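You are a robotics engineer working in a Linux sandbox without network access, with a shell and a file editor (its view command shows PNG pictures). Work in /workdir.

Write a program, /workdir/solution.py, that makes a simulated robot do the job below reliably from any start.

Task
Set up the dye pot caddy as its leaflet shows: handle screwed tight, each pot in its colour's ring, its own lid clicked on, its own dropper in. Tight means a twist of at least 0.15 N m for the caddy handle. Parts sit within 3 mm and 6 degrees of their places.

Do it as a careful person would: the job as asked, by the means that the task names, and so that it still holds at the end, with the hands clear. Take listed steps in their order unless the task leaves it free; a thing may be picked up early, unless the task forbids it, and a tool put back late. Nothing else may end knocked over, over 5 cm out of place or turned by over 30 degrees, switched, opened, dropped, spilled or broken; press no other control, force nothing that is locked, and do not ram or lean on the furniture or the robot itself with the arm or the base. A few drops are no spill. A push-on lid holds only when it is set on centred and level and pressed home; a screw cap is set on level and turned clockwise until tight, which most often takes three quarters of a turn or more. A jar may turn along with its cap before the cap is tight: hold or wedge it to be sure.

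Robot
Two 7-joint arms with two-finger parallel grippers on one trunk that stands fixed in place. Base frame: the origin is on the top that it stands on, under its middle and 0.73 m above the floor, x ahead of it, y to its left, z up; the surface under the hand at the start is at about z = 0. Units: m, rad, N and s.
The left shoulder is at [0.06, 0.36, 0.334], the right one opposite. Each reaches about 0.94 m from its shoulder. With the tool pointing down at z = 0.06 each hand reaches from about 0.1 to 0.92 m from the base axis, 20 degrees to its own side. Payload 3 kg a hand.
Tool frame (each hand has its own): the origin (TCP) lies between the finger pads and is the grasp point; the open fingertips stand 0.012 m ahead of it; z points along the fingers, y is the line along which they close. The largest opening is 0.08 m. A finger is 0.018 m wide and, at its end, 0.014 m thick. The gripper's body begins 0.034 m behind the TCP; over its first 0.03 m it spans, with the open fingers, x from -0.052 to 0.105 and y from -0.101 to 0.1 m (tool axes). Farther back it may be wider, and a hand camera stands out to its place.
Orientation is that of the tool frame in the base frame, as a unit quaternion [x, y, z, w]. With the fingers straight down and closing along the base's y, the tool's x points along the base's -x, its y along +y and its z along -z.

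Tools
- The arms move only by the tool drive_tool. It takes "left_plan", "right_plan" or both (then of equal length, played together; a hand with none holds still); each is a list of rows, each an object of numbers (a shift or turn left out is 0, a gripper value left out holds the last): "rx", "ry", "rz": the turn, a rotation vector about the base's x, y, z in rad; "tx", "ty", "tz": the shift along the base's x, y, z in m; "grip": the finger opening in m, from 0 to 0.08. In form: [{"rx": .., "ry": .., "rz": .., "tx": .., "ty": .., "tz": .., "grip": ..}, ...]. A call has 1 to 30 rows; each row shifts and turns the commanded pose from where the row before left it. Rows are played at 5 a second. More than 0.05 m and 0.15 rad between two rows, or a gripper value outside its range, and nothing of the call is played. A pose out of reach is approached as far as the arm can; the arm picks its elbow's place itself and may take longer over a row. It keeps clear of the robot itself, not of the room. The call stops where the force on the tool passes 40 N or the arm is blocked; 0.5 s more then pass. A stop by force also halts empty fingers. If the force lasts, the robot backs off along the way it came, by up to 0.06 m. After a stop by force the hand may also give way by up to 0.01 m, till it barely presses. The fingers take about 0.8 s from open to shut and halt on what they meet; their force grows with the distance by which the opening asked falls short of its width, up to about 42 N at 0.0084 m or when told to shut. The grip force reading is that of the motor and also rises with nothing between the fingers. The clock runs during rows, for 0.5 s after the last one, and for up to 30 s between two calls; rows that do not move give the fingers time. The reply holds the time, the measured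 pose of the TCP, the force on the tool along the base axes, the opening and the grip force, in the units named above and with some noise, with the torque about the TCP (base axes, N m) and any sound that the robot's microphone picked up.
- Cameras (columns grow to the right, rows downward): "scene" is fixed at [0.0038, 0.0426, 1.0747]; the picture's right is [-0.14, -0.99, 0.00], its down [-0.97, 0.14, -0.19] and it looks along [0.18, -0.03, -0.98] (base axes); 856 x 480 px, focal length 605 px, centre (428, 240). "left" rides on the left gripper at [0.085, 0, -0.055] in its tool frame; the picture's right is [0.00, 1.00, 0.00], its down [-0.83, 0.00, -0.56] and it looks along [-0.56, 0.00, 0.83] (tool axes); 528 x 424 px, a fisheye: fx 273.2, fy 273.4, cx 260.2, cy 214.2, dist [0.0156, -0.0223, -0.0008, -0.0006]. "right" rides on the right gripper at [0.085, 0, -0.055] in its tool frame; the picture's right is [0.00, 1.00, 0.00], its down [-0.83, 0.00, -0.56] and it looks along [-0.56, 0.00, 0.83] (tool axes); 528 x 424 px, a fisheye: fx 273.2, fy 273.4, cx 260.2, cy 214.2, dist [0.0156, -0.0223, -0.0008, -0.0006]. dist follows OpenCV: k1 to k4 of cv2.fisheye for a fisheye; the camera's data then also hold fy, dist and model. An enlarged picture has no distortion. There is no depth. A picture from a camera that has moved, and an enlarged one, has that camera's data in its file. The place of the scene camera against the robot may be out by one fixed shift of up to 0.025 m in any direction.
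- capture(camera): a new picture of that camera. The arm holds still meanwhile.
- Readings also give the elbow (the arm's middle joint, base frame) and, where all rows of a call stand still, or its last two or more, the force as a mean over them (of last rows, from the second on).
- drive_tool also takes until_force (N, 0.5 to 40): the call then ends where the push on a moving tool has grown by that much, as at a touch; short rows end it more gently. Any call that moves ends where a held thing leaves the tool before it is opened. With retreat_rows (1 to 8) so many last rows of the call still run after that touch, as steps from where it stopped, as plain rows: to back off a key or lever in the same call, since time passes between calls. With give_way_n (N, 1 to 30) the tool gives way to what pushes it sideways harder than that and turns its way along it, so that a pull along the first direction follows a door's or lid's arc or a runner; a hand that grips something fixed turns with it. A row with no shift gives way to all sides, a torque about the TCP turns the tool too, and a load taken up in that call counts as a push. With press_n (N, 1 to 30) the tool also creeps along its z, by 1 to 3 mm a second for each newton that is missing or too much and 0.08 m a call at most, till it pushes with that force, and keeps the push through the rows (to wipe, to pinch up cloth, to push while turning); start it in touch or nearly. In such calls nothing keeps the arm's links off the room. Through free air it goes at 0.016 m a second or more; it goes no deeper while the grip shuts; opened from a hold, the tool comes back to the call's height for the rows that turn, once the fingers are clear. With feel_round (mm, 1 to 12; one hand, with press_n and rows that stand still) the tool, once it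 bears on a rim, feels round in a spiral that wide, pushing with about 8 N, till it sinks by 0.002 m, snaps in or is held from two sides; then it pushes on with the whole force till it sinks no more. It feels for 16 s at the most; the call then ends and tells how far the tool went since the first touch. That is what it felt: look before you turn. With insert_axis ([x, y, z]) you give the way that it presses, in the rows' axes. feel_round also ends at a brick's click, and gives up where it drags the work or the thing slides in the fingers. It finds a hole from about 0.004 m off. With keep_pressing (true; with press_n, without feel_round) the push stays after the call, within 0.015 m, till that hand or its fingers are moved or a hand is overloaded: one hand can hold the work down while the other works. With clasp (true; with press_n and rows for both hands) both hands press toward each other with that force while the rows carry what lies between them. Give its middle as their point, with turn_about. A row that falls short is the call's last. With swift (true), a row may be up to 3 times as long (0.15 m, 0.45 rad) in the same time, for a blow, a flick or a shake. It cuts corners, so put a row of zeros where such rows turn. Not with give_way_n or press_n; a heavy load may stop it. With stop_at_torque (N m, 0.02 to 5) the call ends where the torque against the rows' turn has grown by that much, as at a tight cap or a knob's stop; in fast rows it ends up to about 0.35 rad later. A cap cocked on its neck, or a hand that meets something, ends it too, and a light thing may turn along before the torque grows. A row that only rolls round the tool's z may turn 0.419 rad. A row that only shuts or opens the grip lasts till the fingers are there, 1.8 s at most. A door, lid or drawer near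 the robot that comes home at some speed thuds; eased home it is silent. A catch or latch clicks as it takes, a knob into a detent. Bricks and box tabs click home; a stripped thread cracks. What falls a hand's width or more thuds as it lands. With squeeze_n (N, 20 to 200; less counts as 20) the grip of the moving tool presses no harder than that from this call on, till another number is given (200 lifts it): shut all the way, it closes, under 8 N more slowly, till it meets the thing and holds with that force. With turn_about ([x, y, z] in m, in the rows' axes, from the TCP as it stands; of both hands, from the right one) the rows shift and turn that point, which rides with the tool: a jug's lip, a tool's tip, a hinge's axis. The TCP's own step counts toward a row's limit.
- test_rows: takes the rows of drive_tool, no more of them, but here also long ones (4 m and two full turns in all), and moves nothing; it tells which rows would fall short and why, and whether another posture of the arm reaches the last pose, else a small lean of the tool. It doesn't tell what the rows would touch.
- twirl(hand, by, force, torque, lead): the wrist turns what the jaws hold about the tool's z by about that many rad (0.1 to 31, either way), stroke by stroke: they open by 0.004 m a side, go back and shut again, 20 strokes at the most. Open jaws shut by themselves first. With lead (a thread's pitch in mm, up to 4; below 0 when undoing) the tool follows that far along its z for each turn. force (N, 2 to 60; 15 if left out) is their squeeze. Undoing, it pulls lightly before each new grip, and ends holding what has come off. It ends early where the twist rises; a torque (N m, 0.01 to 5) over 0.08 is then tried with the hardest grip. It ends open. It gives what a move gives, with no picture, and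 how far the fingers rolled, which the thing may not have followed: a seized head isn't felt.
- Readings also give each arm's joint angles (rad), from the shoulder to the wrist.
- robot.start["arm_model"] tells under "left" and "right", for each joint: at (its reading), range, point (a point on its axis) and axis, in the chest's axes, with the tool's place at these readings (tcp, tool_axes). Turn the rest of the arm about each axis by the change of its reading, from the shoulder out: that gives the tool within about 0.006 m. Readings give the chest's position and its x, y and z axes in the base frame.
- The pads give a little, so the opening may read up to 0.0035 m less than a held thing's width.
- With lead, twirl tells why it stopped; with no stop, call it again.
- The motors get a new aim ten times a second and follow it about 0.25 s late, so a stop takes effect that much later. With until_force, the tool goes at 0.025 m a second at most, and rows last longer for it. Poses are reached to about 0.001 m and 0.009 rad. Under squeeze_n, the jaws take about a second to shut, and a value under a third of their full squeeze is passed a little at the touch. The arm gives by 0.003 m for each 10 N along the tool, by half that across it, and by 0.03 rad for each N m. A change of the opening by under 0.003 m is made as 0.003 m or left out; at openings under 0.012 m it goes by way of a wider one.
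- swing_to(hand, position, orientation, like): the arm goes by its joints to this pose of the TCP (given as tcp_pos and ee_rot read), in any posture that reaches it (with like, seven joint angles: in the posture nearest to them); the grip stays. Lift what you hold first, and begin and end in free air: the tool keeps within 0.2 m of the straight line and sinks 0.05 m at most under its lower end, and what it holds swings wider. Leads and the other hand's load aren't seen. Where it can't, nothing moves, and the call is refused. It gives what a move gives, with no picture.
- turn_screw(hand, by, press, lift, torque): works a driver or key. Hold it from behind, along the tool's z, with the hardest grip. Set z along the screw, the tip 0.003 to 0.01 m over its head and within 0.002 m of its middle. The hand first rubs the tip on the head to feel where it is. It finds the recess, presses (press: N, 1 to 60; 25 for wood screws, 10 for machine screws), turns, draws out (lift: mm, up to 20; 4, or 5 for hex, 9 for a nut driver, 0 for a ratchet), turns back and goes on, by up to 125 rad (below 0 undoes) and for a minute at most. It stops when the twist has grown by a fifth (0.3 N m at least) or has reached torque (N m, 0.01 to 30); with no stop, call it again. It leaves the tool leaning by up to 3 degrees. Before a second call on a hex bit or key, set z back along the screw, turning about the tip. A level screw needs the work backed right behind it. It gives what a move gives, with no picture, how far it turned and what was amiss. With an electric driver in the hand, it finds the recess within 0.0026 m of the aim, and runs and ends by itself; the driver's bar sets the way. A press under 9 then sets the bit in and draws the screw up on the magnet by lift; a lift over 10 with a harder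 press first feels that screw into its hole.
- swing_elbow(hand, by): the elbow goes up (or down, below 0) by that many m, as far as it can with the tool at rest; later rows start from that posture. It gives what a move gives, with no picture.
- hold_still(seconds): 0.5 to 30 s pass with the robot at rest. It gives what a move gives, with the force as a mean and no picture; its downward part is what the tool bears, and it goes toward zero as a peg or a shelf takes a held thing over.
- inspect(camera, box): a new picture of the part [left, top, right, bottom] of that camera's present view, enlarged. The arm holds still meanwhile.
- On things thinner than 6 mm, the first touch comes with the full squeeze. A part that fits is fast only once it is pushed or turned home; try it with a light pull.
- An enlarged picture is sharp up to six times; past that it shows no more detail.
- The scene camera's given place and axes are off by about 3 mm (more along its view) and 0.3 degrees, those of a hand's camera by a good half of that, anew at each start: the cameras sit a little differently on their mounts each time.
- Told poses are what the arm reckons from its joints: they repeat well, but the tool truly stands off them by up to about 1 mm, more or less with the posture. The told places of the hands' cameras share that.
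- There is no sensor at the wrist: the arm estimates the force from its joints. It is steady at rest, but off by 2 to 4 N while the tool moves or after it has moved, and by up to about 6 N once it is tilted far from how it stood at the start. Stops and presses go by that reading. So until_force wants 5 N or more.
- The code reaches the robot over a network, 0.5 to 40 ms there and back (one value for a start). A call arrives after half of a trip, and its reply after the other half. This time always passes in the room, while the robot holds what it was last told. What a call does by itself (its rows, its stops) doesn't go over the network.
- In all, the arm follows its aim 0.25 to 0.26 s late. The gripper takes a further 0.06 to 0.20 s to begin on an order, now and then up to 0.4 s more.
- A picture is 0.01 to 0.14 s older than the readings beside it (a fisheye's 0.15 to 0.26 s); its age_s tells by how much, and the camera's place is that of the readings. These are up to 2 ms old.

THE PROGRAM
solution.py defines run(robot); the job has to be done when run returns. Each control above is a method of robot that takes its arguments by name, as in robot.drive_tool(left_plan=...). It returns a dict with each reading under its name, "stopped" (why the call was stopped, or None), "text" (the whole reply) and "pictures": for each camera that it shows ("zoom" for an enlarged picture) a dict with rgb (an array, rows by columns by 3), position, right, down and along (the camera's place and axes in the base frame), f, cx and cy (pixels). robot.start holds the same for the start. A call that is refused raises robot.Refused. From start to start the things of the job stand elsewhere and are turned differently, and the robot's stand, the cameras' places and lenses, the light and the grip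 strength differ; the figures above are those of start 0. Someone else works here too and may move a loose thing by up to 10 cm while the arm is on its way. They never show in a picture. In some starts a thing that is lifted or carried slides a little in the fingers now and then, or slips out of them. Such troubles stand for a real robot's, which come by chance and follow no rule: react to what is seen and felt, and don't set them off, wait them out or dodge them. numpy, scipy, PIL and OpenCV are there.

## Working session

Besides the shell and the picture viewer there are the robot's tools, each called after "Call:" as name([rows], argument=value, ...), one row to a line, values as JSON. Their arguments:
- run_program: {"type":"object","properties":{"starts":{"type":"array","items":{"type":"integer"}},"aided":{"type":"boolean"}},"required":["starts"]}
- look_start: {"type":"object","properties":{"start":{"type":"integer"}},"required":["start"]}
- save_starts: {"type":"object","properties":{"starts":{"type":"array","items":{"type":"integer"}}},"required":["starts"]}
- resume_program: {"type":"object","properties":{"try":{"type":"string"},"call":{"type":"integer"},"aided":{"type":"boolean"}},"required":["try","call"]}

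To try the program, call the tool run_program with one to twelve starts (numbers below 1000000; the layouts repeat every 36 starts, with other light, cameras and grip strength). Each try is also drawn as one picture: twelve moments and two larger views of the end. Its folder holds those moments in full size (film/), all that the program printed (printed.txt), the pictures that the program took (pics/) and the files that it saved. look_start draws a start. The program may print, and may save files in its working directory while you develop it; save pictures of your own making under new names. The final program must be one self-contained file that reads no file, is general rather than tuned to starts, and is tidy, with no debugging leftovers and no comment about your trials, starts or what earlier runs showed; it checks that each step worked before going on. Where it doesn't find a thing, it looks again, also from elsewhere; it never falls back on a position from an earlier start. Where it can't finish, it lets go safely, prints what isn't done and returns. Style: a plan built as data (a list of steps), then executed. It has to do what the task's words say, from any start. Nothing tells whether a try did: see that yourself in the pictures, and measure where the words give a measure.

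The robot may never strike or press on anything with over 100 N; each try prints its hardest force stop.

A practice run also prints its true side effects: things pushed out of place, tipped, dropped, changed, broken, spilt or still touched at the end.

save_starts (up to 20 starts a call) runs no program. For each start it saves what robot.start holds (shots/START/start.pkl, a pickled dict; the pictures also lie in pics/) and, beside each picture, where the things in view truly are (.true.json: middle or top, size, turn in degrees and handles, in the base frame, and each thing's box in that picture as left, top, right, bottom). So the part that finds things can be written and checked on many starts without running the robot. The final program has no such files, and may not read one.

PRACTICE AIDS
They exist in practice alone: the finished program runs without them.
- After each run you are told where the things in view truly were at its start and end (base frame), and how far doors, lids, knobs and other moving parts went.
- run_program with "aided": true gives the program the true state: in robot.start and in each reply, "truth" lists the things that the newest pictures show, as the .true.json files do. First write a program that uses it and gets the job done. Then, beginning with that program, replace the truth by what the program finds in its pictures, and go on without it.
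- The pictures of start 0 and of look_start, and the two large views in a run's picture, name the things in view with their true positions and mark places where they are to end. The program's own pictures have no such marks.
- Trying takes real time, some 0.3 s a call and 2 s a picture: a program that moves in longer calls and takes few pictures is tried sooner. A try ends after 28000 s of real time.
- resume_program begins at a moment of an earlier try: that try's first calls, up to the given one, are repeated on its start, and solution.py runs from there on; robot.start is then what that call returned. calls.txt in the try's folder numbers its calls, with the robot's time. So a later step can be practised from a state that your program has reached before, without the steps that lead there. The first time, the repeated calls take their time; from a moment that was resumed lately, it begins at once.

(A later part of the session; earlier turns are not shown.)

```bash
cd /workdir; ls; ls dev dev/parts; wc dev/parts/*; cat dev/build.sh; cat dev/parts/10_head.py dev/parts/20_things.py
```

```text
__pycache__
dev
pics
runs
shots
solution.py
start0
view
dev:
bias.py
build.sh
cam0.py
drop2.py
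dsum.sh
ed.py
exp_self.py
fake.py
inhand.py
kin0.py
layouts.py
lg.sh
lib0.py
mast.py
montage.py
off.py
others.pkl
pad.py
parts
parts_021
parts_023
parts_025
parts_028
parts_030
plotw.py
prof.py
resurvey.py
seestray.py
strayplan.py
strayplot.py
strays.py
sum.sh
tail.py
tail_drop.py
tail_probe.py
tail_survey.py
why.py

dev/parts:
10_head.py
20_things.py
30_vision.py
40_world.py
50_body.py
60_motion.py
70_job.py
80_plan.py
  114   585  4063 dev/parts/10_head.py
  127   749  6021 dev/parts/20_things.py
  342  2370 18322 dev/parts/30_vision.py
  246  1670 14190 dev/parts/40_world.py
  154  1048  8113 dev/parts/50_body.py
  311  1918 15351 dev/parts/60_motion.py
  586  3065 28643 dev/parts/70_job.py
   55   229  1962 dev/parts/80_plan.py
 1935 11634 96665 total
#!/bin/bash
# usage: dev/build.sh [tail files]
cd /workdir; cat dev/parts/*.py "$@" > solution.py; python -m py_compile solution.py && wc -l solution.py
"""Set up the dye pot caddy: handle, pots, lids, droppers.

The hand cameras find every part by fitting its outline to the colours in the pictures. The moves
are planned against a model of the robot and of what stands on the table, and each step is checked
by touch, sound and sight before the next one begins. Units: m, rad, N; poses are 4 x 4 matrices.
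"""
import heapq
import itertools
from contextlib import suppress
from dataclasses import dataclass, replace
from functools import lru_cache, partial

import cv2
import numpy as np
from scipy.ndimage import uniform_filter
from scipy.optimize import minimize
from scipy.spatial.transform import Rotation

HANDS = ('left', 'right')
COLOURS = ('red', 'yellow', 'green', 'blue')
UP = np.array([0., 0., 1.])
DEG = np.pi / 180

ATTEMPTS = 9                                    # for each step
TIGHT = .004                                    # least room between the hand and anything else
DARING = .0026                                  # so much of it is given up where there is no other way
APPROACH = .08                                  # length of the straight way to a part
LOOK_OUT = .195                                 # height of the tool when it looks at a place
TWIST = .3                                      # N m to which the handle is tightened
THREAD = 6 * np.pi                              # how far it turns till then
FAINT, SURE = .65, 1.15                         # weights of the evidence for a fallen part
CLOSE_REACHES = (.012, .006, .003, .0015, .001)
SLIDES = (0, .003, .006, .009, .012, .016, .02, -.004)          # how a held part may have moved in the fingers
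SWINGS = np.array([-6, 6, -13, 13, -22, 22]) * DEG
YAWS = np.arange(0, 360, 7.5) * DEG
TILTS = np.array([0, -10, 10, -20, 20, -30, 30, -35, -40, 40, 45, 50]) * DEG
LYING_TILTS = np.array([45, 35, 25, 12, 0, -12, -25]) * DEG
ROLLS = np.array([0, -15, 15, -30, 30]) * DEG
SKEWS = np.array([-20, 20, -40, 40]) * DEG
# Poses of the right tool (point, yaw, tilt) from which the table is surveyed; the left one mirrors them.
VIEWS = (((.40, -.54, .32), 0, 25), ((.48, -.34, .33), 0, 28), ((.44, -.04, .35), 0, 8), ((.30, -.10, .33), 0, 35))
MORE_VIEWS = (((.30, -.08, .29), 90, 20), ((.36, -.24, .29), 180, 10), ((.36, -.40, .29), 90, 15),
              ((.24, -.62, .30), 90, 25))


class Trouble(Exception):
    """Something did not go as planned; the step may be tried again."""


class Blocked(Trouble):
    """The arm cannot get there this way."""


# ---------------------------------------------------------------------------------------- geometry

def about_y(angle):
    c, s, o = np.cos(angle), np.sin(angle), np.zeros(np.shape(angle))
    return np.stack([c, o, s, o, o + 1, o, -s, o, c], -1).reshape(np.shape(angle) + (3, 3))


def about_z(angle):
    c, s, o = np.cos(angle), np.sin(angle), np.zeros(np.shape(angle))
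    return np.stack([c, -s, o, s, c, o, o, o, o + 1], -1).reshape(np.shape(angle) + (3, 3))


def turn_by(vector):
    return Rotation.from_rotvec(vector).as_matrix()


def turn_onto(a, b):
    """The least turn that takes one direction to another."""
    across = np.cross(a, b)
    return turn_by(across * np.arctan2(length(across), a @ b) / (length(across) + 1e-12))


def turn_between(a, b):
    """The rotation vector that takes the orientation of pose a to that of pose b."""
    return Rotation.from_matrix(b[:3, :3] @ a[:3, :3].T).as_rotvec()


def pose_of(point, axes=np.eye(3)):
    pose = np.eye(4)
    pose[:3, :3], pose[:3, 3] = axes, point
    return pose


def shifted(pose, shift):
    return pose_of(pose[:3, 3] + shift, pose[:3, :3])


def placed(pose, points):
    return np.asarray(points, float) @ pose[:3, :3].T + pose[:3, 3]


def length(vectors):
    return np.linalg.norm(vectors, axis=-1)


def heading(vector):
    return np.arctan2(vector[1], vector[0])


def lean_of(pose):
    return np.arccos(np.clip(pose[2, 2], -1, 1))


def lies(pose):
    return bool(lean_of(pose) > 45 * DEG)


def ramp(values, low, high):
    return np.clip((values - low) / (high - low), 0, 1)


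# -------------------------------------------------------------------------------------- the things

@dataclass(frozen=True)
class Kind:
    """A kind of round part. Heights on a part count from its lower end."""
    profile: tuple      # (radius, height) along its coloured outline
    grip: float         # height at which it is taken
    ledge: float        # height under which the fingertips cannot go
    width: float        # finger gap when it is held
    opening: float      # finger gap on the way to it
    squeeze: float
    steepest: float     # greatest angle between the fingers and its axis when it is put home
    stands: float       # height of its lower end above the table while it waits
    on_side: tuple      # the same, and the rise of its axis, when it is laid down; a lid tips upright from there
    entry: float        # height of its lower end where it meets its place in the caddy
    seat: float         # the same when it is home
    lying_grips: tuple = ()     # further heights at which it can be taken when it lies
    tube: tuple = ()            # profile of a colourless piece under the coloured one

    @property
    def radius(self):
        return max(radius for radius, _ in self.profile)

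    @property
    def height(self):
        return self.profile[-1][1]

    def radius_at(self, height):
        return np.interp(height, *np.array(self.tube + self.profile).T[::-1])

    def width_at(self, height):
        return self.width + 2 * (self.radius_at(height) - self.radius_at(self.grip))


KINDS = {
    'handle': Kind(profile=((.021, 0), (.022, .001), (.022, .008), (.0122, .016), (.0105, .030), (.0105, .097),
                            (.013, .104), (.0178, .110), (.0178, .126), (.015, .131), (.009, .134)),
                   grip=.119, ledge=0., width=.0345, opening=.060, squeeze=200, steepest=12 * DEG,
                   stands=0., on_side=(.022, -2 * DEG), entry=.038, seat=.028, lying_grips=(.08, .05)),
    'pot': Kind(profile=((.0208, 0), (.0226, .004), (.0232, .018), (.0258, .048), (.0261, .052), (.026, .058)),
                grip=.046, ledge=0., width=.0496, opening=.074, squeeze=25, steepest=48 * DEG,
                stands=0., on_side=(.023, 4 * DEG), entry=.024, seat=.008),
    'lid': Kind(profile=((.0288, 0), (.0289, .011), (.028, .012), (.009, .012), (.009, .022)),
                grip=.017, ledge=.012, width=.0168, opening=.040, squeeze=30, steepest=22 * DEG,
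                stands=0., on_side=(.06, 30 * DEG), entry=.066, seat=.057),
    'dropper': Kind(profile=((.0105, .060), (.0105, .066), (.009, .068), (.0104, .076), (.0104, .0957),
                             (.0078, .1028), (.002, .106)),
                    grip=.085, ledge=0., width=.0205, opening=.040, squeeze=20, steepest=70 * DEG,
                    stands=.005, on_side=(.004, 5 * DEG), entry=.079, seat=.019, lying_grips=(.074, .045, .022),
                    tube=((.0014, 0), (.0045, .014), (.0045, .060))),
}
BOARD_HALF, BOARD_TOP, RING_RADIUS = .098, .024, .036
BLOCK_TOP, BLOCK_RIM = .04, .027
LID_HOLE = (.005, .022)     # heights of its two ends
RINGS = {'yellow': (.055, .055), 'blue': (.055, -.055), 'green': (-.055, -.055), 'red': (-.055, .055)}


def disc(radius, height=0.):
    return (radius, height - .0002), (radius, height)


def stack(kinds):
    """The profile of a ring with these parts on it."""
    profile = disc(RING_RADIUS, BOARD_TOP)
    for kind in map(KINDS.get, kinds):
        upper = tuple((r, z + kind.seat) for r, z in kind.profile if z + kind.seat > BOARD_TOP)
        profile = tuple(point for point in profile if point[1] <= upper[0][1] + 1e-6) + upper
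    return profile


# A model is a list of round pieces: (colour, profile, pose of the piece in the model). The leaflet, a
# tent of card, is known by the four lids in its view from above; its origin is the middle of its front edge.
LEAFLET_HALF, LEAFLET_TOP, LEAFLET_LEAN, LEAFLET_TO_WALL = .21, .265, 27 * DEG, .215
LEAFLET_MARGIN = .125       # so much bare card may lie beside a leaflet's first drawing
LEAFLET = [(colour, disc(.0177), pose_of([height * np.tan(LEAFLET_LEAN), across, height],
                                         about_y(LEAFLET_LEAN - np.pi / 2)))
           for colour, across, height in (('blue', -.1545, .036), ('green', -.096, .036),
                                          ('yellow', -.1545, .089), ('red', -.096, .089))]


@dataclass(eq=False)
class Part:
    kind: str
    colour: str
    pose: np.ndarray = None     # None while it is held or its place is not known
    home: bool = False          # it is in its place in the caddy
    astray: bool = False        # it may rest in any way, on or against other things

    def __str__(self):
        return self.kind if self.kind == 'handle' else f'{self.colour} {self.kind}'

    @property
    def spec(self):
        return KINDS[self.kind]

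    @property
    def model(self):
        return [(self.colour, self.spec.profile, np.eye(4))]

    @property
    def whole_model(self):
        return self.model + ([('pale', self.spec.tube, np.eye(4))] if self.spec.tube else [])

    @property
    def lying(self):
        return lies(self.pose)

    def middle(self, pose):
        """The middle of its coloured piece."""
        return placed(pose, UP * (self.spec.profile[0][1] + self.spec.height) / 2)

    def agree(self, pose, other):
        """Whether two poses put its coloured piece at the same place."""
        ends = np.outer([self.spec.profile[0][1] - .01, self.spec.height + .01], UP)
        return length(placed(pose - other, ends)).max() < .005

    def rests(self):
        """The ways in which it usually rests, at the origin, each with a weight for how likely it is."""
        yield pose_of(UP * self.spec.stands), 1.
        if self.kind != 'lid':
            yield self.on_its_side(), 1. if self.kind == 'handle' else .6

    def on_its_side(self):
        height, rise = self.spec.on_side
        return pose_of([-self.spec.height / 2, 0, height], about_y(np.pi / 2 - rise))
```

```bash
cd /workdir; cat dev/parts/70_job.py
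```

```text
# ----------------------------------------------------------------------------------------- the job

def circles_of(model, pose):
    return np.concatenate([placed(pose @ offset, surface(profile)[2][:, ::6]).reshape(-1, 3)
                           for _, profile, offset in model])


def other_than(hand):
    return HANDS[1 - HANDS.index(hand)]


@dataclass
class Hold:
    """A part between the fingers."""
    part: Part
    grasp: Grasp
    pose: np.ndarray        # in the tool's frame
    origin: list            # where it may be put back


class Job:
    """The skills that the steps of the plan are made of."""

    def __init__(self, robot):
        self.arms, self.world = Arms(robot), World()
        self.hand = HANDS[0]                # the hand at work; the other one is parked
        self.hold = None                    # what that hand holds
        self.opening = .08                  # the finger gap at which it lets go
        self.way_out = None                 # the pose to which it has to go back before it can swing
        self.failed = []                    # stances from which it did not go on well
        self.daring = 0.                    # how much closer than usual the hand may come to things
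        self.fresh = False                  # nothing has been touched since the last survey
        self.turned = 0.                    # how far the handle has been screwed

    @property
    def tool(self):
        return self.arms.tool(self.hand)

    # Getting about

    def room(self, hand, gap, but=(), hold=None, parked=True):
        other = PARKED if parked else self.arms.joints(other_than(hand))
        load = load_balls(hold.part, hold.pose) if hold else np.zeros((0, 4))
        return Room(hand, self.world.solids(but), other, gap, load, self.daring)

    def travel(self, hand, goal):
        """Swing an arm to a posture, round everything that is known."""
        arms, refused = self.arms, []
        room = self.room(hand, arms.gap(hand), hold=self.hold if hand == self.hand else None, parked=False)
        for _ in range(4):
            if np.abs(arms.joints(hand) - goal).max() < (.1 if goal is PARKED else .02):
                return
            for joints in route(room, arms.joints(hand), goal, refused):
                try:
                    arms.swing(hand, joints)
                except Blocked:
                    refused.append(np.r_[arms.joints(hand), joints])
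                finally:
                    self.check_hold()
                if np.abs(arms.joints(hand) - joints).max() > .2:
                    break
            else:
                return
        raise Blocked('the arm does not take the posture asked for')

    def use(self, hand):
        self.travel(other_than(hand), PARKED)
        self.hand = hand

    def untried(self, options):
        return [one for one in options if not any(map(one.is_like, self.failed))]

    def take_stance(self, options):
        """Go to the look-out of the best stance that the robot can carry through, if there is one."""
        def cost(stance):
            return stance.cost + .1 * length((stance.joints - self.arms.joints(stance.hand)) * [1, 1, 1, 1, 1, 1, .5])

        for _ in range(4):
            stance = min(self.untried(options), key=cost, default=None)
            if stance is None:
                break
            self.use(stance.hand)
            if stance.grasp:
                self.opening = stance.grasp.opening
                self.arms.grip(self.hand, self.opening)
            try:
                self.travel(self.hand, stance.joints)
                self.arms.check_path(self.hand, stance.path)
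                return stance
            except Blocked:
                self.failed.append(stance)
        return None

    def check_hold(self):
        if self.hold and self.arms.gap(self.hand) < self.hold.grasp.width / 2:
            part, self.hold = self.hold.part, None
            part.astray = True
            raise Trouble(f'the {part} slipped out of the fingers')

    def glide(self, goal, within=.003):
        try:
            self.arms.glide(self.hand, goal, within)
        finally:
            self.check_hold()

    def back_out(self):
        if self.way_out is not None:
            goal, self.way_out = self.way_out, None
            self.glide(goal, .005)

    # Looking

    def raise_hands(self):
        """From wherever they start, bring the open hands up over everything."""
        for hand in HANDS:
            tool = self.arms.tool(hand)
            self.arms.glide(hand, shifted(tool, UP * max(.38 - tool[2, 3], 0)), .01)
            self.arms.glide(hand, shifted(self.arms.tool(hand), [min(.5 - tool[0, 3], 0), 0, 0]), .01)

    def look_from(self, hand, tool, of=None):
        """A picture from this pose of a tool, if the arm can get there."""
        found = postures(hand, tool)
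        found = found[self.room(hand, .08).of_arm(found) > .02] if len(found) else found
        if len(found):
            with suppress(Blocked):
                self.use(hand)
                self.arms.grip(hand, .08)
                self.travel(hand, found[np.argmin(strain(found))])
                return self.arms.picture(hand, of)
        return None

    def look_round(self, views):
        hands = self.hand, other_than(self.hand)
        return list(filter(None, (self.look_from(hand, mirrored(hand, tool_pose(point, yaw * DEG, tilt * DEG)))
                                  for hand in hands for point, yaw, tilt in views)))

    def look_closely(self, point):
        """Enlarged pictures of a point from four sides, as far as the arms reach."""
        box, pictures = point + list(itertools.product((-.06, .06), (-.06, .06), (-.03, .03))), []
        for yaws in YAWS[::4].reshape(4, 3):
            tools = [tool_pose([*point[:2] - .07 * about_z(yaw)[:2, 0], .22], yaw, 0) for yaw in yaws]
            tries = (self.look_from(hand, tool, box) for hand in (self.hand, other_than(self.hand)) for tool in tools)
            pictures += itertools.islice(filter(None, tries), 1)
        return pictures

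    def hunt(self, part, pictures):
        """Find a part that does not rest in one of the usual ways."""
        found = [(FAINT, None)]
        for point in self.world.whereabouts(pictures, part):
            close = self.look_closely(point)
            if len(close) > 1:
                found.append(self.world.trace(pictures, close, part, point))
            if found[-1][0] > SURE:
                break
        _, pose = max(found, key=lambda one: one[0])
        if pose is None:
            part.astray = part.pose is None
        else:
            self.world.settle(part, pose)

    def survey(self, thorough=False):
        """Look over the whole table with both hands and find everything, from more places where that is needed."""
        world, pictures = self.world, self.look_round(VIEWS)
        if thorough or world.read(pictures):
            pictures += self.look_round(MORE_VIEWS)
            world.read(pictures)
        if world.caddy is None or world.leaflet is None:
            raise Trouble('the caddy or its leaflet is not in sight')
        world.read_others(pictures)
        for part in world.parts:
            if not part.home and (part.astray or part.pose is None):
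                self.hunt(part, pictures)
                world.read_others(pictures)
        self.fresh = True

    def check_surroundings(self):
        """Make sure that nothing has been put under the hand since the last survey."""
        if self.fresh:
            return
        picture, known = self.arms.picture(self.hand), self.world.known() + self.world.others
        colours = [colour for colour in COLOURS if not self.hold or colour != self.hold.part.colour]
        rows, columns = np.nonzero(strange_pixels(picture, accounted_for(picture, known), colours)[::3, ::3])
        ends = picture.on_level(3 * np.c_[columns, rows], .01)
        rays = np.linspace(picture.eye, ends[length((ends - picture.tool[:3, 3])[:, :2]) < .16], 50)
        if (distance_to(known, rays).min(0) > .008).sum() > 28:
            raise Trouble('something has been moved')

    def close_up(self, model, pose):
        """An enlarged picture of a model; the held part and the handle on the caddy count as in the way."""
        picture, handle = self.arms.picture(self.hand, circles_of(model, pose)), self.world.handle
        if self.hold:
            picture.hide(self.hold.part.whole_model, picture.tool @ self.hold.pose)
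        if handle.home:
            picture.hide(handle.model, self.world.place_of(handle))
        return picture

    def look_at(self, part, either_way=False):
        """Measure a loose part from close by. Gives how far it is from where it was thought to be."""
        pose, picture = part.pose, self.arms.picture(self.hand, circles_of(part.model, part.pose))
        guesses = [pose]
        if part.lying and either_way:
            guesses.append(pose_of(2 * part.middle(pose) * [1, 1, 0], about_z(np.pi)) @ pose)
        spread = [.006, .006, .0003, 0, 0, .1 if part.lying else 0]
        fits = [fit([picture], part.model, guess, spread, CLOSE_REACHES, part.middle(guess)) for guess in guesses]
        scores = [agreement(picture, part.model, one, .0009) for one in fits]
        if max(scores) < .4:
            raise Trouble(f'the {part} is not where it was')
        part.pose = fits[np.argmax(scores)]
        return length(placed(part.pose - pose, UP * part.spec.grip))

    def look_in_hand(self):
        """Measure how the held part sits between the fingers; it may have slid down or swung there."""
        def fitted(slide, swing):
            spread = [.001, .0003, .001, .004, .04 if part.spec.tube or swing else .012, 0]
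            guess = shifted(tool @ pose_of(0, about_y(swing)) @ self.hold.pose, -UP * slide)
            pose = fit([picture], model, guess, np.kron(np.eye(2), tool[:3, :3]) * spread, CLOSE_REACHES[1:],
                       tool[:3, 3])
            return agreement(picture, model, pose, .0005) - .05 * bool(slide) - .12 * bool(swing), pose

        part, model, tool = self.hold.part, self.hold.part.whole_model, self.tool
        held = tool @ self.hold.pose
        picture = self.arms.picture(self.hand, np.r_[circles_of(model, held), circles_of(model, held) - .012 * UP])
        found = [fitted(slide, 0) for slide in SLIDES]
        if max(score for score, _ in found) < .65:
            found += [fitted(slide, swing) for slide in SLIDES[:6:2] for swing in SWINGS]
        score, pose = max(found, key=lambda one: one[0])
        moved = length(placed(pose - held, [[0, 0, 0], UP * part.spec.height])).max()
        if score > .4 and (part.spec.tube or moved > .002):     # a smaller change is within the error of this look
            self.hold.pose = np.linalg.inv(tool) @ pose

    def look_at_caddy(self, colours=COLOURS):
        """Measure the caddy from close by, by these rings and what is in them."""
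        world, model = self.world, self.world.caddy_model(colours)
        picture = self.close_up(model, world.caddy)
        caddy = fit([picture], model, world.caddy, [.006, .006, .0003, 0, 0, .05 * (len(colours) > 1)], CLOSE_REACHES)
        if agreement(picture, model, caddy, .0009) < .4:
            raise Trouble('the caddy is not where it was')
        world.caddy = caddy
        return picture

    def look_at_place(self, part):
        """Measure the place where a part is to go; a pot has some play in its ring."""
        picture = self.look_at_caddy(COLOURS if part.kind == 'handle' else [part.colour])
        place = self.world.place_of(part)
        for below in self.world.under(part)[-1:]:
            top = fit([picture], below.model, self.world.place_of(below), [.001, .001, .0003, 0, 0, 0], (.002, .001))
            place[:2, 3] = top[:2, 3]
        return place

    def check_home(self, part):
        """Make sure by sight that a part has stayed in its ring or on its pot."""
        picture = self.close_up(self.world.caddy_model([part.colour]), self.world.caddy)
        if self.world.sighting([picture], part) < -.05:
            part.home, part.astray = False, True
            raise Trouble(f'the {part} has not stayed in its place')

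    # Choosing how

    def picking(self, part, hand, grasp):
        paths, up = [], UP if part.lying else part.pose[:3, 2]
        for tool in grasp.tools:
            if abs(tool[:3, 1] @ up) < .01:
                paths.append(path_to(tool, APPROACH * up))
            if tool[:3, 2] @ up > -.99 and (part.lying or not part.spec.tube):
                paths.append(path_to(tool, -APPROACH * tool[:3, 2]))
        paths, solids = np.reshape(paths, (-1, 5, 4, 4)), self.world.solids([part])
        if not part.spec.tube:
            balls = load_balls(part, part.pose)
            ways = paths[:, :-1, None, :3, 3] - paths[:, -1:, None, :3, 3]
            paths = paths[(distance_to(solids, balls[:, :3] + ways) - balls[:, 3]).min((1, 2))
                          > min((distance_to(solids, balls[:, :3]) - balls[:, 3]).min() - .001, TIGHT)]
        rooms = self.room(hand, grasp.opening, [part]), self.room(hand, grasp.opening)
        return self.untried(stances(*rooms, paths))

    def placing(self, hand, hold, place):
        part = hold.part
        rooms = (self.room(hand, hold.grasp.opening, [part] + self.world.under(part)),
                 self.room(hand, hold.grasp.width, [part], hold))
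        with_view, without = placing_paths(part, hold.pose, place)
        return (self.untried(stances(*rooms, with_view, True))
                or [replace(one, cost=one.cost + 1) for one in self.untried(stances(*rooms, without, True))])

    def free_spots(self, part, avoid=None):
        """Places on the table, in front of the leaflet, to stand a part on for a while; the roomiest first."""
        middle = np.array([.38, self.world.leaflet[1, 3], .01])
        points = middle + [(x, y, 0) for x in np.arange(-.22, .18, .02) for y in np.arange(-.40, .41, .02)]
        points = points if avoid is None else points[length(points - avoid) > .2]
        room = distance_to(self.world.solids([part]), points)
        spots = []
        for point in points[np.argsort(.15 * length((points - middle) * [1, .5, 0]) - np.minimum(room, .11))]:
            if len(spots) < 12 and all(length(point[:2] - spot[:2, 3]) > .07 for spot in spots):
                spots.append(pose_of(point * [1, 1, 0]))
        return spots

    def onward(self, part, poses, places, steepest):
        """The first few of these poses on the table from which a part could go on to one of the places."""
        before, found, solids = (part.pose, part.astray), [], self.world.solids([part])
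        for part.pose, part.astray in zip(poses, itertools.repeat(False)):
            balls = load_balls(part, part.pose)
            if ((distance_to(solids, balls[:, :3]) - balls[:, 3]).min() > .02
                    and self.ways_to(part, places, steepest, enough=1)):
                found.append(part.pose)
                if len(found) == 4:
                    break
        part.pose, part.astray = before
        return found

    def stations(self, part, avoid=None):
        """Where a part can be put next, with the steepest grasp for that: home, stood on a free spot, laid on one."""
        def laid(spots):
            return [spot @ pose_of(0, about_z(yaw)) @ part.on_its_side() for spot in spots for yaw in YAWS[::6]]

        home, spots = ([self.world.place_of(part)], part.spec.steepest), self.free_spots(part, avoid)
        yield home
        if part.spec.tube:
            yield self.onward(part, laid(spots), *home), np.pi
        else:
            stood = self.onward(part, spots, *home), 70 * DEG
            yield stood
            yield laid(spots[:6]) if part.kind == 'lid' else self.onward(part, laid(stood[0]), *stood), np.pi

    def ways_to(self, part, places, steepest, enough=np.inf):
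        """Stances for taking a part so that it can then be set on one of these places."""
        found = []
        for grasp, hand in itertools.product(grasps(part), HANDS):
            if not places or len(found) >= enough or grasp.penalty > min([one.cost for one in found], default=np.inf):
                break
            picks = self.picking(part, hand, grasp) if grasp.slant <= steepest else []
            if not picks:
                continue
            hold = Hold(part, grasp, pinched(picks[0].path[-1], part.pose), [])
            for end in itertools.islice(filter(None, (self.placing(hand, hold, place) for place in places)), 1):
                extra = grasp.penalty + end[0].cost + .3 * (hand != self.hand)
                found += [replace(pick, cost=pick.cost + extra, grasp=grasp) for pick in picks]
        return found

    def moves(self, part):
        """What could be taken next on a part's way home, and where to: the part, or else one that is in its way."""
        for station in itertools.islice(self.stations(part), 3 if part.lying else 2):
            yield part, *station
        middle = part.middle(part.pose) * [1, 1, 0]
        others = [one for one in self.world.parts if one.kind in ('pot', 'lid') and one is not part and not one.home
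                  and one.pose is not None and length(one.pose[:3, 3] - middle) < .18]
        for other in sorted(others, key=lambda one: length(one.pose[:3, 3] - middle) - one.spec.height):
            yield other, *next(itertools.islice(self.stations(other, middle), 1, None))

    def next_move(self, part):
        """The part to take next, the stances for it, and the spots where it is put down unless it goes home."""
        for self.daring in (0., DARING)[part.astray:]:
            for number, (taken, places, steepest) in enumerate(self.moves(part)):
                options = self.ways_to(taken, places, steepest)
                if options:
                    self.daring += .001     # in the fingers it will not sit quite as planned
                    return taken, options, places if number else []
        self.failed.clear()
        raise Blocked(f'the {part} cannot be taken so that it fits its place')

    # Handling

    def reach(self, part, stance, look):
        """Bring the open fingers from the look-out round a part. Tells whether it lies as was thought."""
        def path():
            moved, point = part.pose @ np.linalg.inv(planned), stance.path[-1, :3, 3]
            return pose_of(placed(moved, point), about_z(heading(moved[:, 0]))) @ pose_of(-point) @ stance.path

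        arms, planned = self.arms, part.pose
        if look and self.look_at(part, either_way=True) > .015:
            return False
        self.fresh, self.way_out = False, path()[0]
        self.glide(path()[2], .001)
        for _ in range(2):
            if arms.miss(self.hand, path()[-1]) > .003:
                arms.feel(self.hand, path()[-1], 9)
        if arms.miss(self.hand, path()[-1]) > .003:
            raise Trouble(f'the fingers met something on the way to the {part}')
        if look and self.look_at(part) > .008:
            return False
        self.glide(path()[-1], .0015)
        return True

    def take(self, part, options):
        """Try to pick a part up."""
        stance = self.take_stance(options)
        if stance is None:
            return
        self.check_surroundings()
        self.failed.append(stance)
        astray, part.astray = part.astray, True     # unless the following goes well
        if self.reach(part, stance, look=not astray):
            pose = pinched(self.tool, part.pose)
            self.arms.grip(self.hand, 0, squeeze_n=part.spec.squeeze)
            if abs(self.arms.gap(self.hand) - stance.grasp.width) > .004:
                raise Trouble(f'the fingers did not close on the {part}')
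            self.hold = Hold(part, stance.grasp, pose, [] if astray else [part.pose])
            part.pose = None
        part.astray = False
        self.failed.pop()
        self.back_out()
        if self.hold:
            self.look_in_hand()

    def tool_for(self, place):
        """The tool's pose, turned no more than needed, that sets the held part on a place."""
        now = self.tool @ self.hold.pose
        return pose_of(place[:3, 3], turn_onto(now[:3, 2], place[:3, 2]) @ now[:3, :3]) @ np.linalg.inv(self.hold.pose)

    def height_over(self, place):
        return (self.tool @ self.hold.pose)[2, 3] - place[2, 3]

    def lower(self, place, entry):
        """Bring the held part over a place, then down by feel; entry is how high over it the first touch can be."""
        self.fresh, self.way_out = False, shifted(self.tool_for(place), UP * self.height_over(place))
        self.glide(self.way_out, .006)
        if self.hold.part.spec.tube:    # its pale tip stands out best just above the colour of the lid
            self.glide(shifted(self.tool_for(place), UP * (entry + .014)))
            self.look_in_hand()
        self.glide(shifted(self.tool_for(place), UP * (entry + .009)), .0008)
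        self.arms.feel(self.hand, shifted(self.tool_for(place), UP * -.006), 7)
        self.check_hold()

    def let_go(self):
        """Open the fingers and draw them off the part."""
        self.hold = None
        self.arms.ease(self.hand)
        self.way_out = way_off(self.tool)
        self.arms.grip(self.hand, self.opening)
        self.back_out()

    def put_down(self, places):
        """Set the held part on one of these places on the table."""
        part = self.hold.part
        for place in places:
            if self.take_stance(self.placing(self.hand, self.hold, place)):
                self.check_surroundings()
                self.look_in_hand()
                self.lower(place, BLOCK_TOP if part.spec.tube and not lies(place) else .002)
                if self.height_over(place) > .004:
                    self.arms.feel(self.hand, shifted(self.tool_for(place), UP * -.006), 10)
                if self.height_over(place) < .012:
                    part.pose, part.astray = place, part.kind == 'lid' and lies(place)
                    return self.let_go()
                self.back_out()
        raise Blocked(f'there is no room to put the {part} down')

    def put_back(self):
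        self.fresh = True
        further = (place for places, _ in itertools.islice(self.stations(self.hold.part), 1, None) for place in places)
        self.put_down(itertools.chain(self.hold.origin, further))

    def fetch(self, part):
        """Get a part into a hand that can bring it home, by way of free spots where that is needed."""
        for _ in range(12):
            if part.pose is None:
                raise Trouble(f'the {part} is not in sight')
            taken, options, spots = self.next_move(part)
            self.take(taken, options)
            if self.hold and not spots:
                return
            if self.hold:
                self.put_down(spots)
                self.failed.clear()
                if taken.astray:
                    self.survey()
        raise Blocked(f'the {part} cannot be taken so that it fits its place')

    def seat(self, part, place, feel_round):
        """Push the held part home and tell whether it is: by its depth, or by the click of a lid."""
        def home():
            self.check_hold()
            if part.kind == 'lid':
                return (any('snap' in sound for sound in self.arms.heard)
                        or self.arms.push(self.hand) > 22 and self.height_over(place) < .001)
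            return self.height_over(place) < min(depth / 2, .007)

        depth = part.spec.entry - part.spec.seat
        self.arms.heard.clear()
        self.lower(place, depth)
        if part.spec.tube and self.height_over(place) > depth - .02:
            return False
        pushes = (18, 27) if part.kind == 'lid' else (7,)
        for force in pushes:
            if not home():
                self.arms.press(self.hand, force)
        if feel_round and not part.spec.tube and not home():
            self.arms.press(self.hand, pushes[0], feel_round=4)
        return home()

    def free_turn(self, room, way):
        """How far the wrist can turn the tool, clockwise (way = -1) or back (way = 1)."""
        sign = way if self.hand == 'left' else -way
        joints = self.arms.joints(self.hand) + np.outer(np.arange(.1, 5, .1) * sign, np.eye(7)[6])
        free = (room.of_arm(joints) > .008) & (joints[:, 6] > LOWEST[6] + .3) & (joints[:, 6] < HIGHEST[6] - .3)
        return .1 * np.cumprod(free).sum()

    def stroke(self, knob, angle, step):
        """Grip the knob, press on it and turn it clockwise. Tells whether the twist ended the turn."""
        arms, spec = self.arms, self.world.handle.spec
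        self.glide(tool_pose(knob, heading(self.tool[:, 1]) - np.pi / 2, 0), .001)
        arms.grip(self.hand, 0, squeeze_n=spec.squeeze)
        if abs(arms.gap(self.hand) - spec.width) > .004:
            raise Trouble('the fingers did not close on the handle')
        arms.press(self.hand, 12)
        before = arms.joints(self.hand)
        stopped = arms.roll(self.hand, -angle, step, press_n=12, stop_at_torque=TWIST)
        self.turned += abs(arms.joints(self.hand) - before)[6]
        arms.ease(self.hand)
        return 'torque' in (stopped or '')

    # The steps

    def start(self):
        self.raise_hands()
        self.survey()

    def fit_part(self, part):
        if part.home:
            return
        if not self.hold:
            self.fetch(part)
        for attempt in range(3):
            if not self.take_stance(self.placing(self.hand, self.hold, self.world.place_of(part))):
                raise Blocked(f'the arm cannot bring the {part} to its place')
            self.check_surroundings()
            self.look_in_hand()
            if self.seat(part, self.look_at_place(part), feel_round=attempt > 0):
                part.home = True
                self.failed.clear()
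                self.let_go()
                if part.kind != 'handle':
                    self.check_home(part)
                return
            self.back_out()
        raise Trouble(f'the {part} does not go home')

    def tighten(self):
        """Screw the handle down, stroke by stroke, till two strokes running end at the full twist."""
        arms, handle = self.arms, self.world.handle
        self.fit_part(handle)
        handle.pose = self.world.place_of(handle)
        grasp = grasps(handle)[0]
        stance = self.take_stance([replace(one, cost=one.cost + .3 * (hand != self.hand), grasp=grasp)
                                   for hand in HANDS for one in self.picking(handle, hand, grasp)])
        if not stance:
            raise Blocked('no arm reaches the handle on the caddy')
        self.look_at_caddy()
        knob = placed(self.world.place_of(handle), UP * (handle.spec.grip - .003))
        self.way_out = pose_of(knob + UP * APPROACH, stance.path[-1, :3, :3])
        self.glide(shifted(self.way_out, UP * -.04), .001)
        arms.feel(self.hand, shifted(self.way_out, UP * -APPROACH), 9)
        room, tight, early = self.room(self.hand, .05, [handle]), 0, 0
        while tight < 2:
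            arms.grip(self.hand, .05)
            if not tight:
                arms.roll(self.hand, self.free_turn(room, 1), .4)
            self.way_out = shifted(self.tool, UP * APPROACH)
            if self.turned > 2 * THREAD:
                handle.home, self.turned = False, 0.
                raise Trouble('the handle turns and turns without getting tight')
            left = THREAD - 1.5 - self.turned
            angle, step = (1., .06) if tight else (left, .25) if left > .5 else (2.8, .1)
            tight = tight + 1 if self.stroke(knob, min(angle, self.free_turn(room, -1), 4.5), step) else 0
            if tight == 2 and self.turned < THREAD / 2 and early < 2:       # cocked on its thread: undo it
                arms.roll(self.hand, min(self.turned + .5, self.free_turn(room, 1)), .2)
                tight, early, self.turned = 0, early + 1, 0.
        arms.grip(self.hand, .05)
        self.way_out = shifted(self.tool, UP * APPROACH)
        self.back_out()
        self.look_at_caddy()

    def withdraw(self):
        """Back out of wherever the hand is, and empty it."""
        if not self.hold:
            self.arms.grip(self.hand, max(self.arms.gap(self.hand), self.opening))
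        self.back_out()
        if self.hold:
            self.put_back()

    def recover(self, thorough):
        self.withdraw()
        self.survey(thorough)

    def finish(self):
        self.withdraw()
        for hand in (self.hand, other_than(self.hand)):
            self.travel(hand, PARKED)
```

```bash
cd /workdir; cat dev/parts/80_plan.py
```

```text
# ---------------------------------------------------------------------------------------- the plan

@dataclass(eq=False)
class Step:
    stage: int          # the stages are taken in their order; within one, the order is free
    words: str
    action: object
    failures: int = 0
    done: bool = False


def plan_for(job):
    """The leaflet's steps."""
    world = job.world
    plan = [Step(0, 'look over the table', job.start),
            Step(1, 'stand the handle on its stud', partial(job.fit_part, world.handle)),
            Step(2, 'screw the handle tight', job.tighten)]
    for stage, kind, words in ((3, 'pot', 'set the {} in its ring'), (4, 'lid', 'click the {} on'),
                               (5, 'dropper', 'put the {} in')):
        plan += [Step(stage, words.format(part), partial(job.fit_part, part))
                 for part in world.parts if part.kind == kind]
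    return plan


def execute(job, plan):
    """Take the steps till all are done or one keeps failing. After trouble, everything is looked at anew."""
    upset = False
    while not all(step.done for step in plan):
        step = min((step for step in plan if not step.done), key=lambda step: (step.stage, step.failures // 2))
        if step.failures == ATTEMPTS:
            return
        try:
            if upset and step.stage:
                job.recover(thorough=step.failures > 1)
            step.action()
            step.done, upset = True, False
        except Trouble as trouble:
            print(f'{step.words}: {trouble}')
            step.failures, upset = step.failures + 1, True


def run(robot):
    job = Job(robot)
    plan = plan_for(job)
    execute(job, plan)
    try:
        job.finish()
    except Trouble as trouble:
        print('The hands are not parked:', trouble)
    for step in plan:
        if not step.done:
            print('NOT DONE:', step.words)
    if all(step.done for step in plan):
        print('The caddy is set up.')
```

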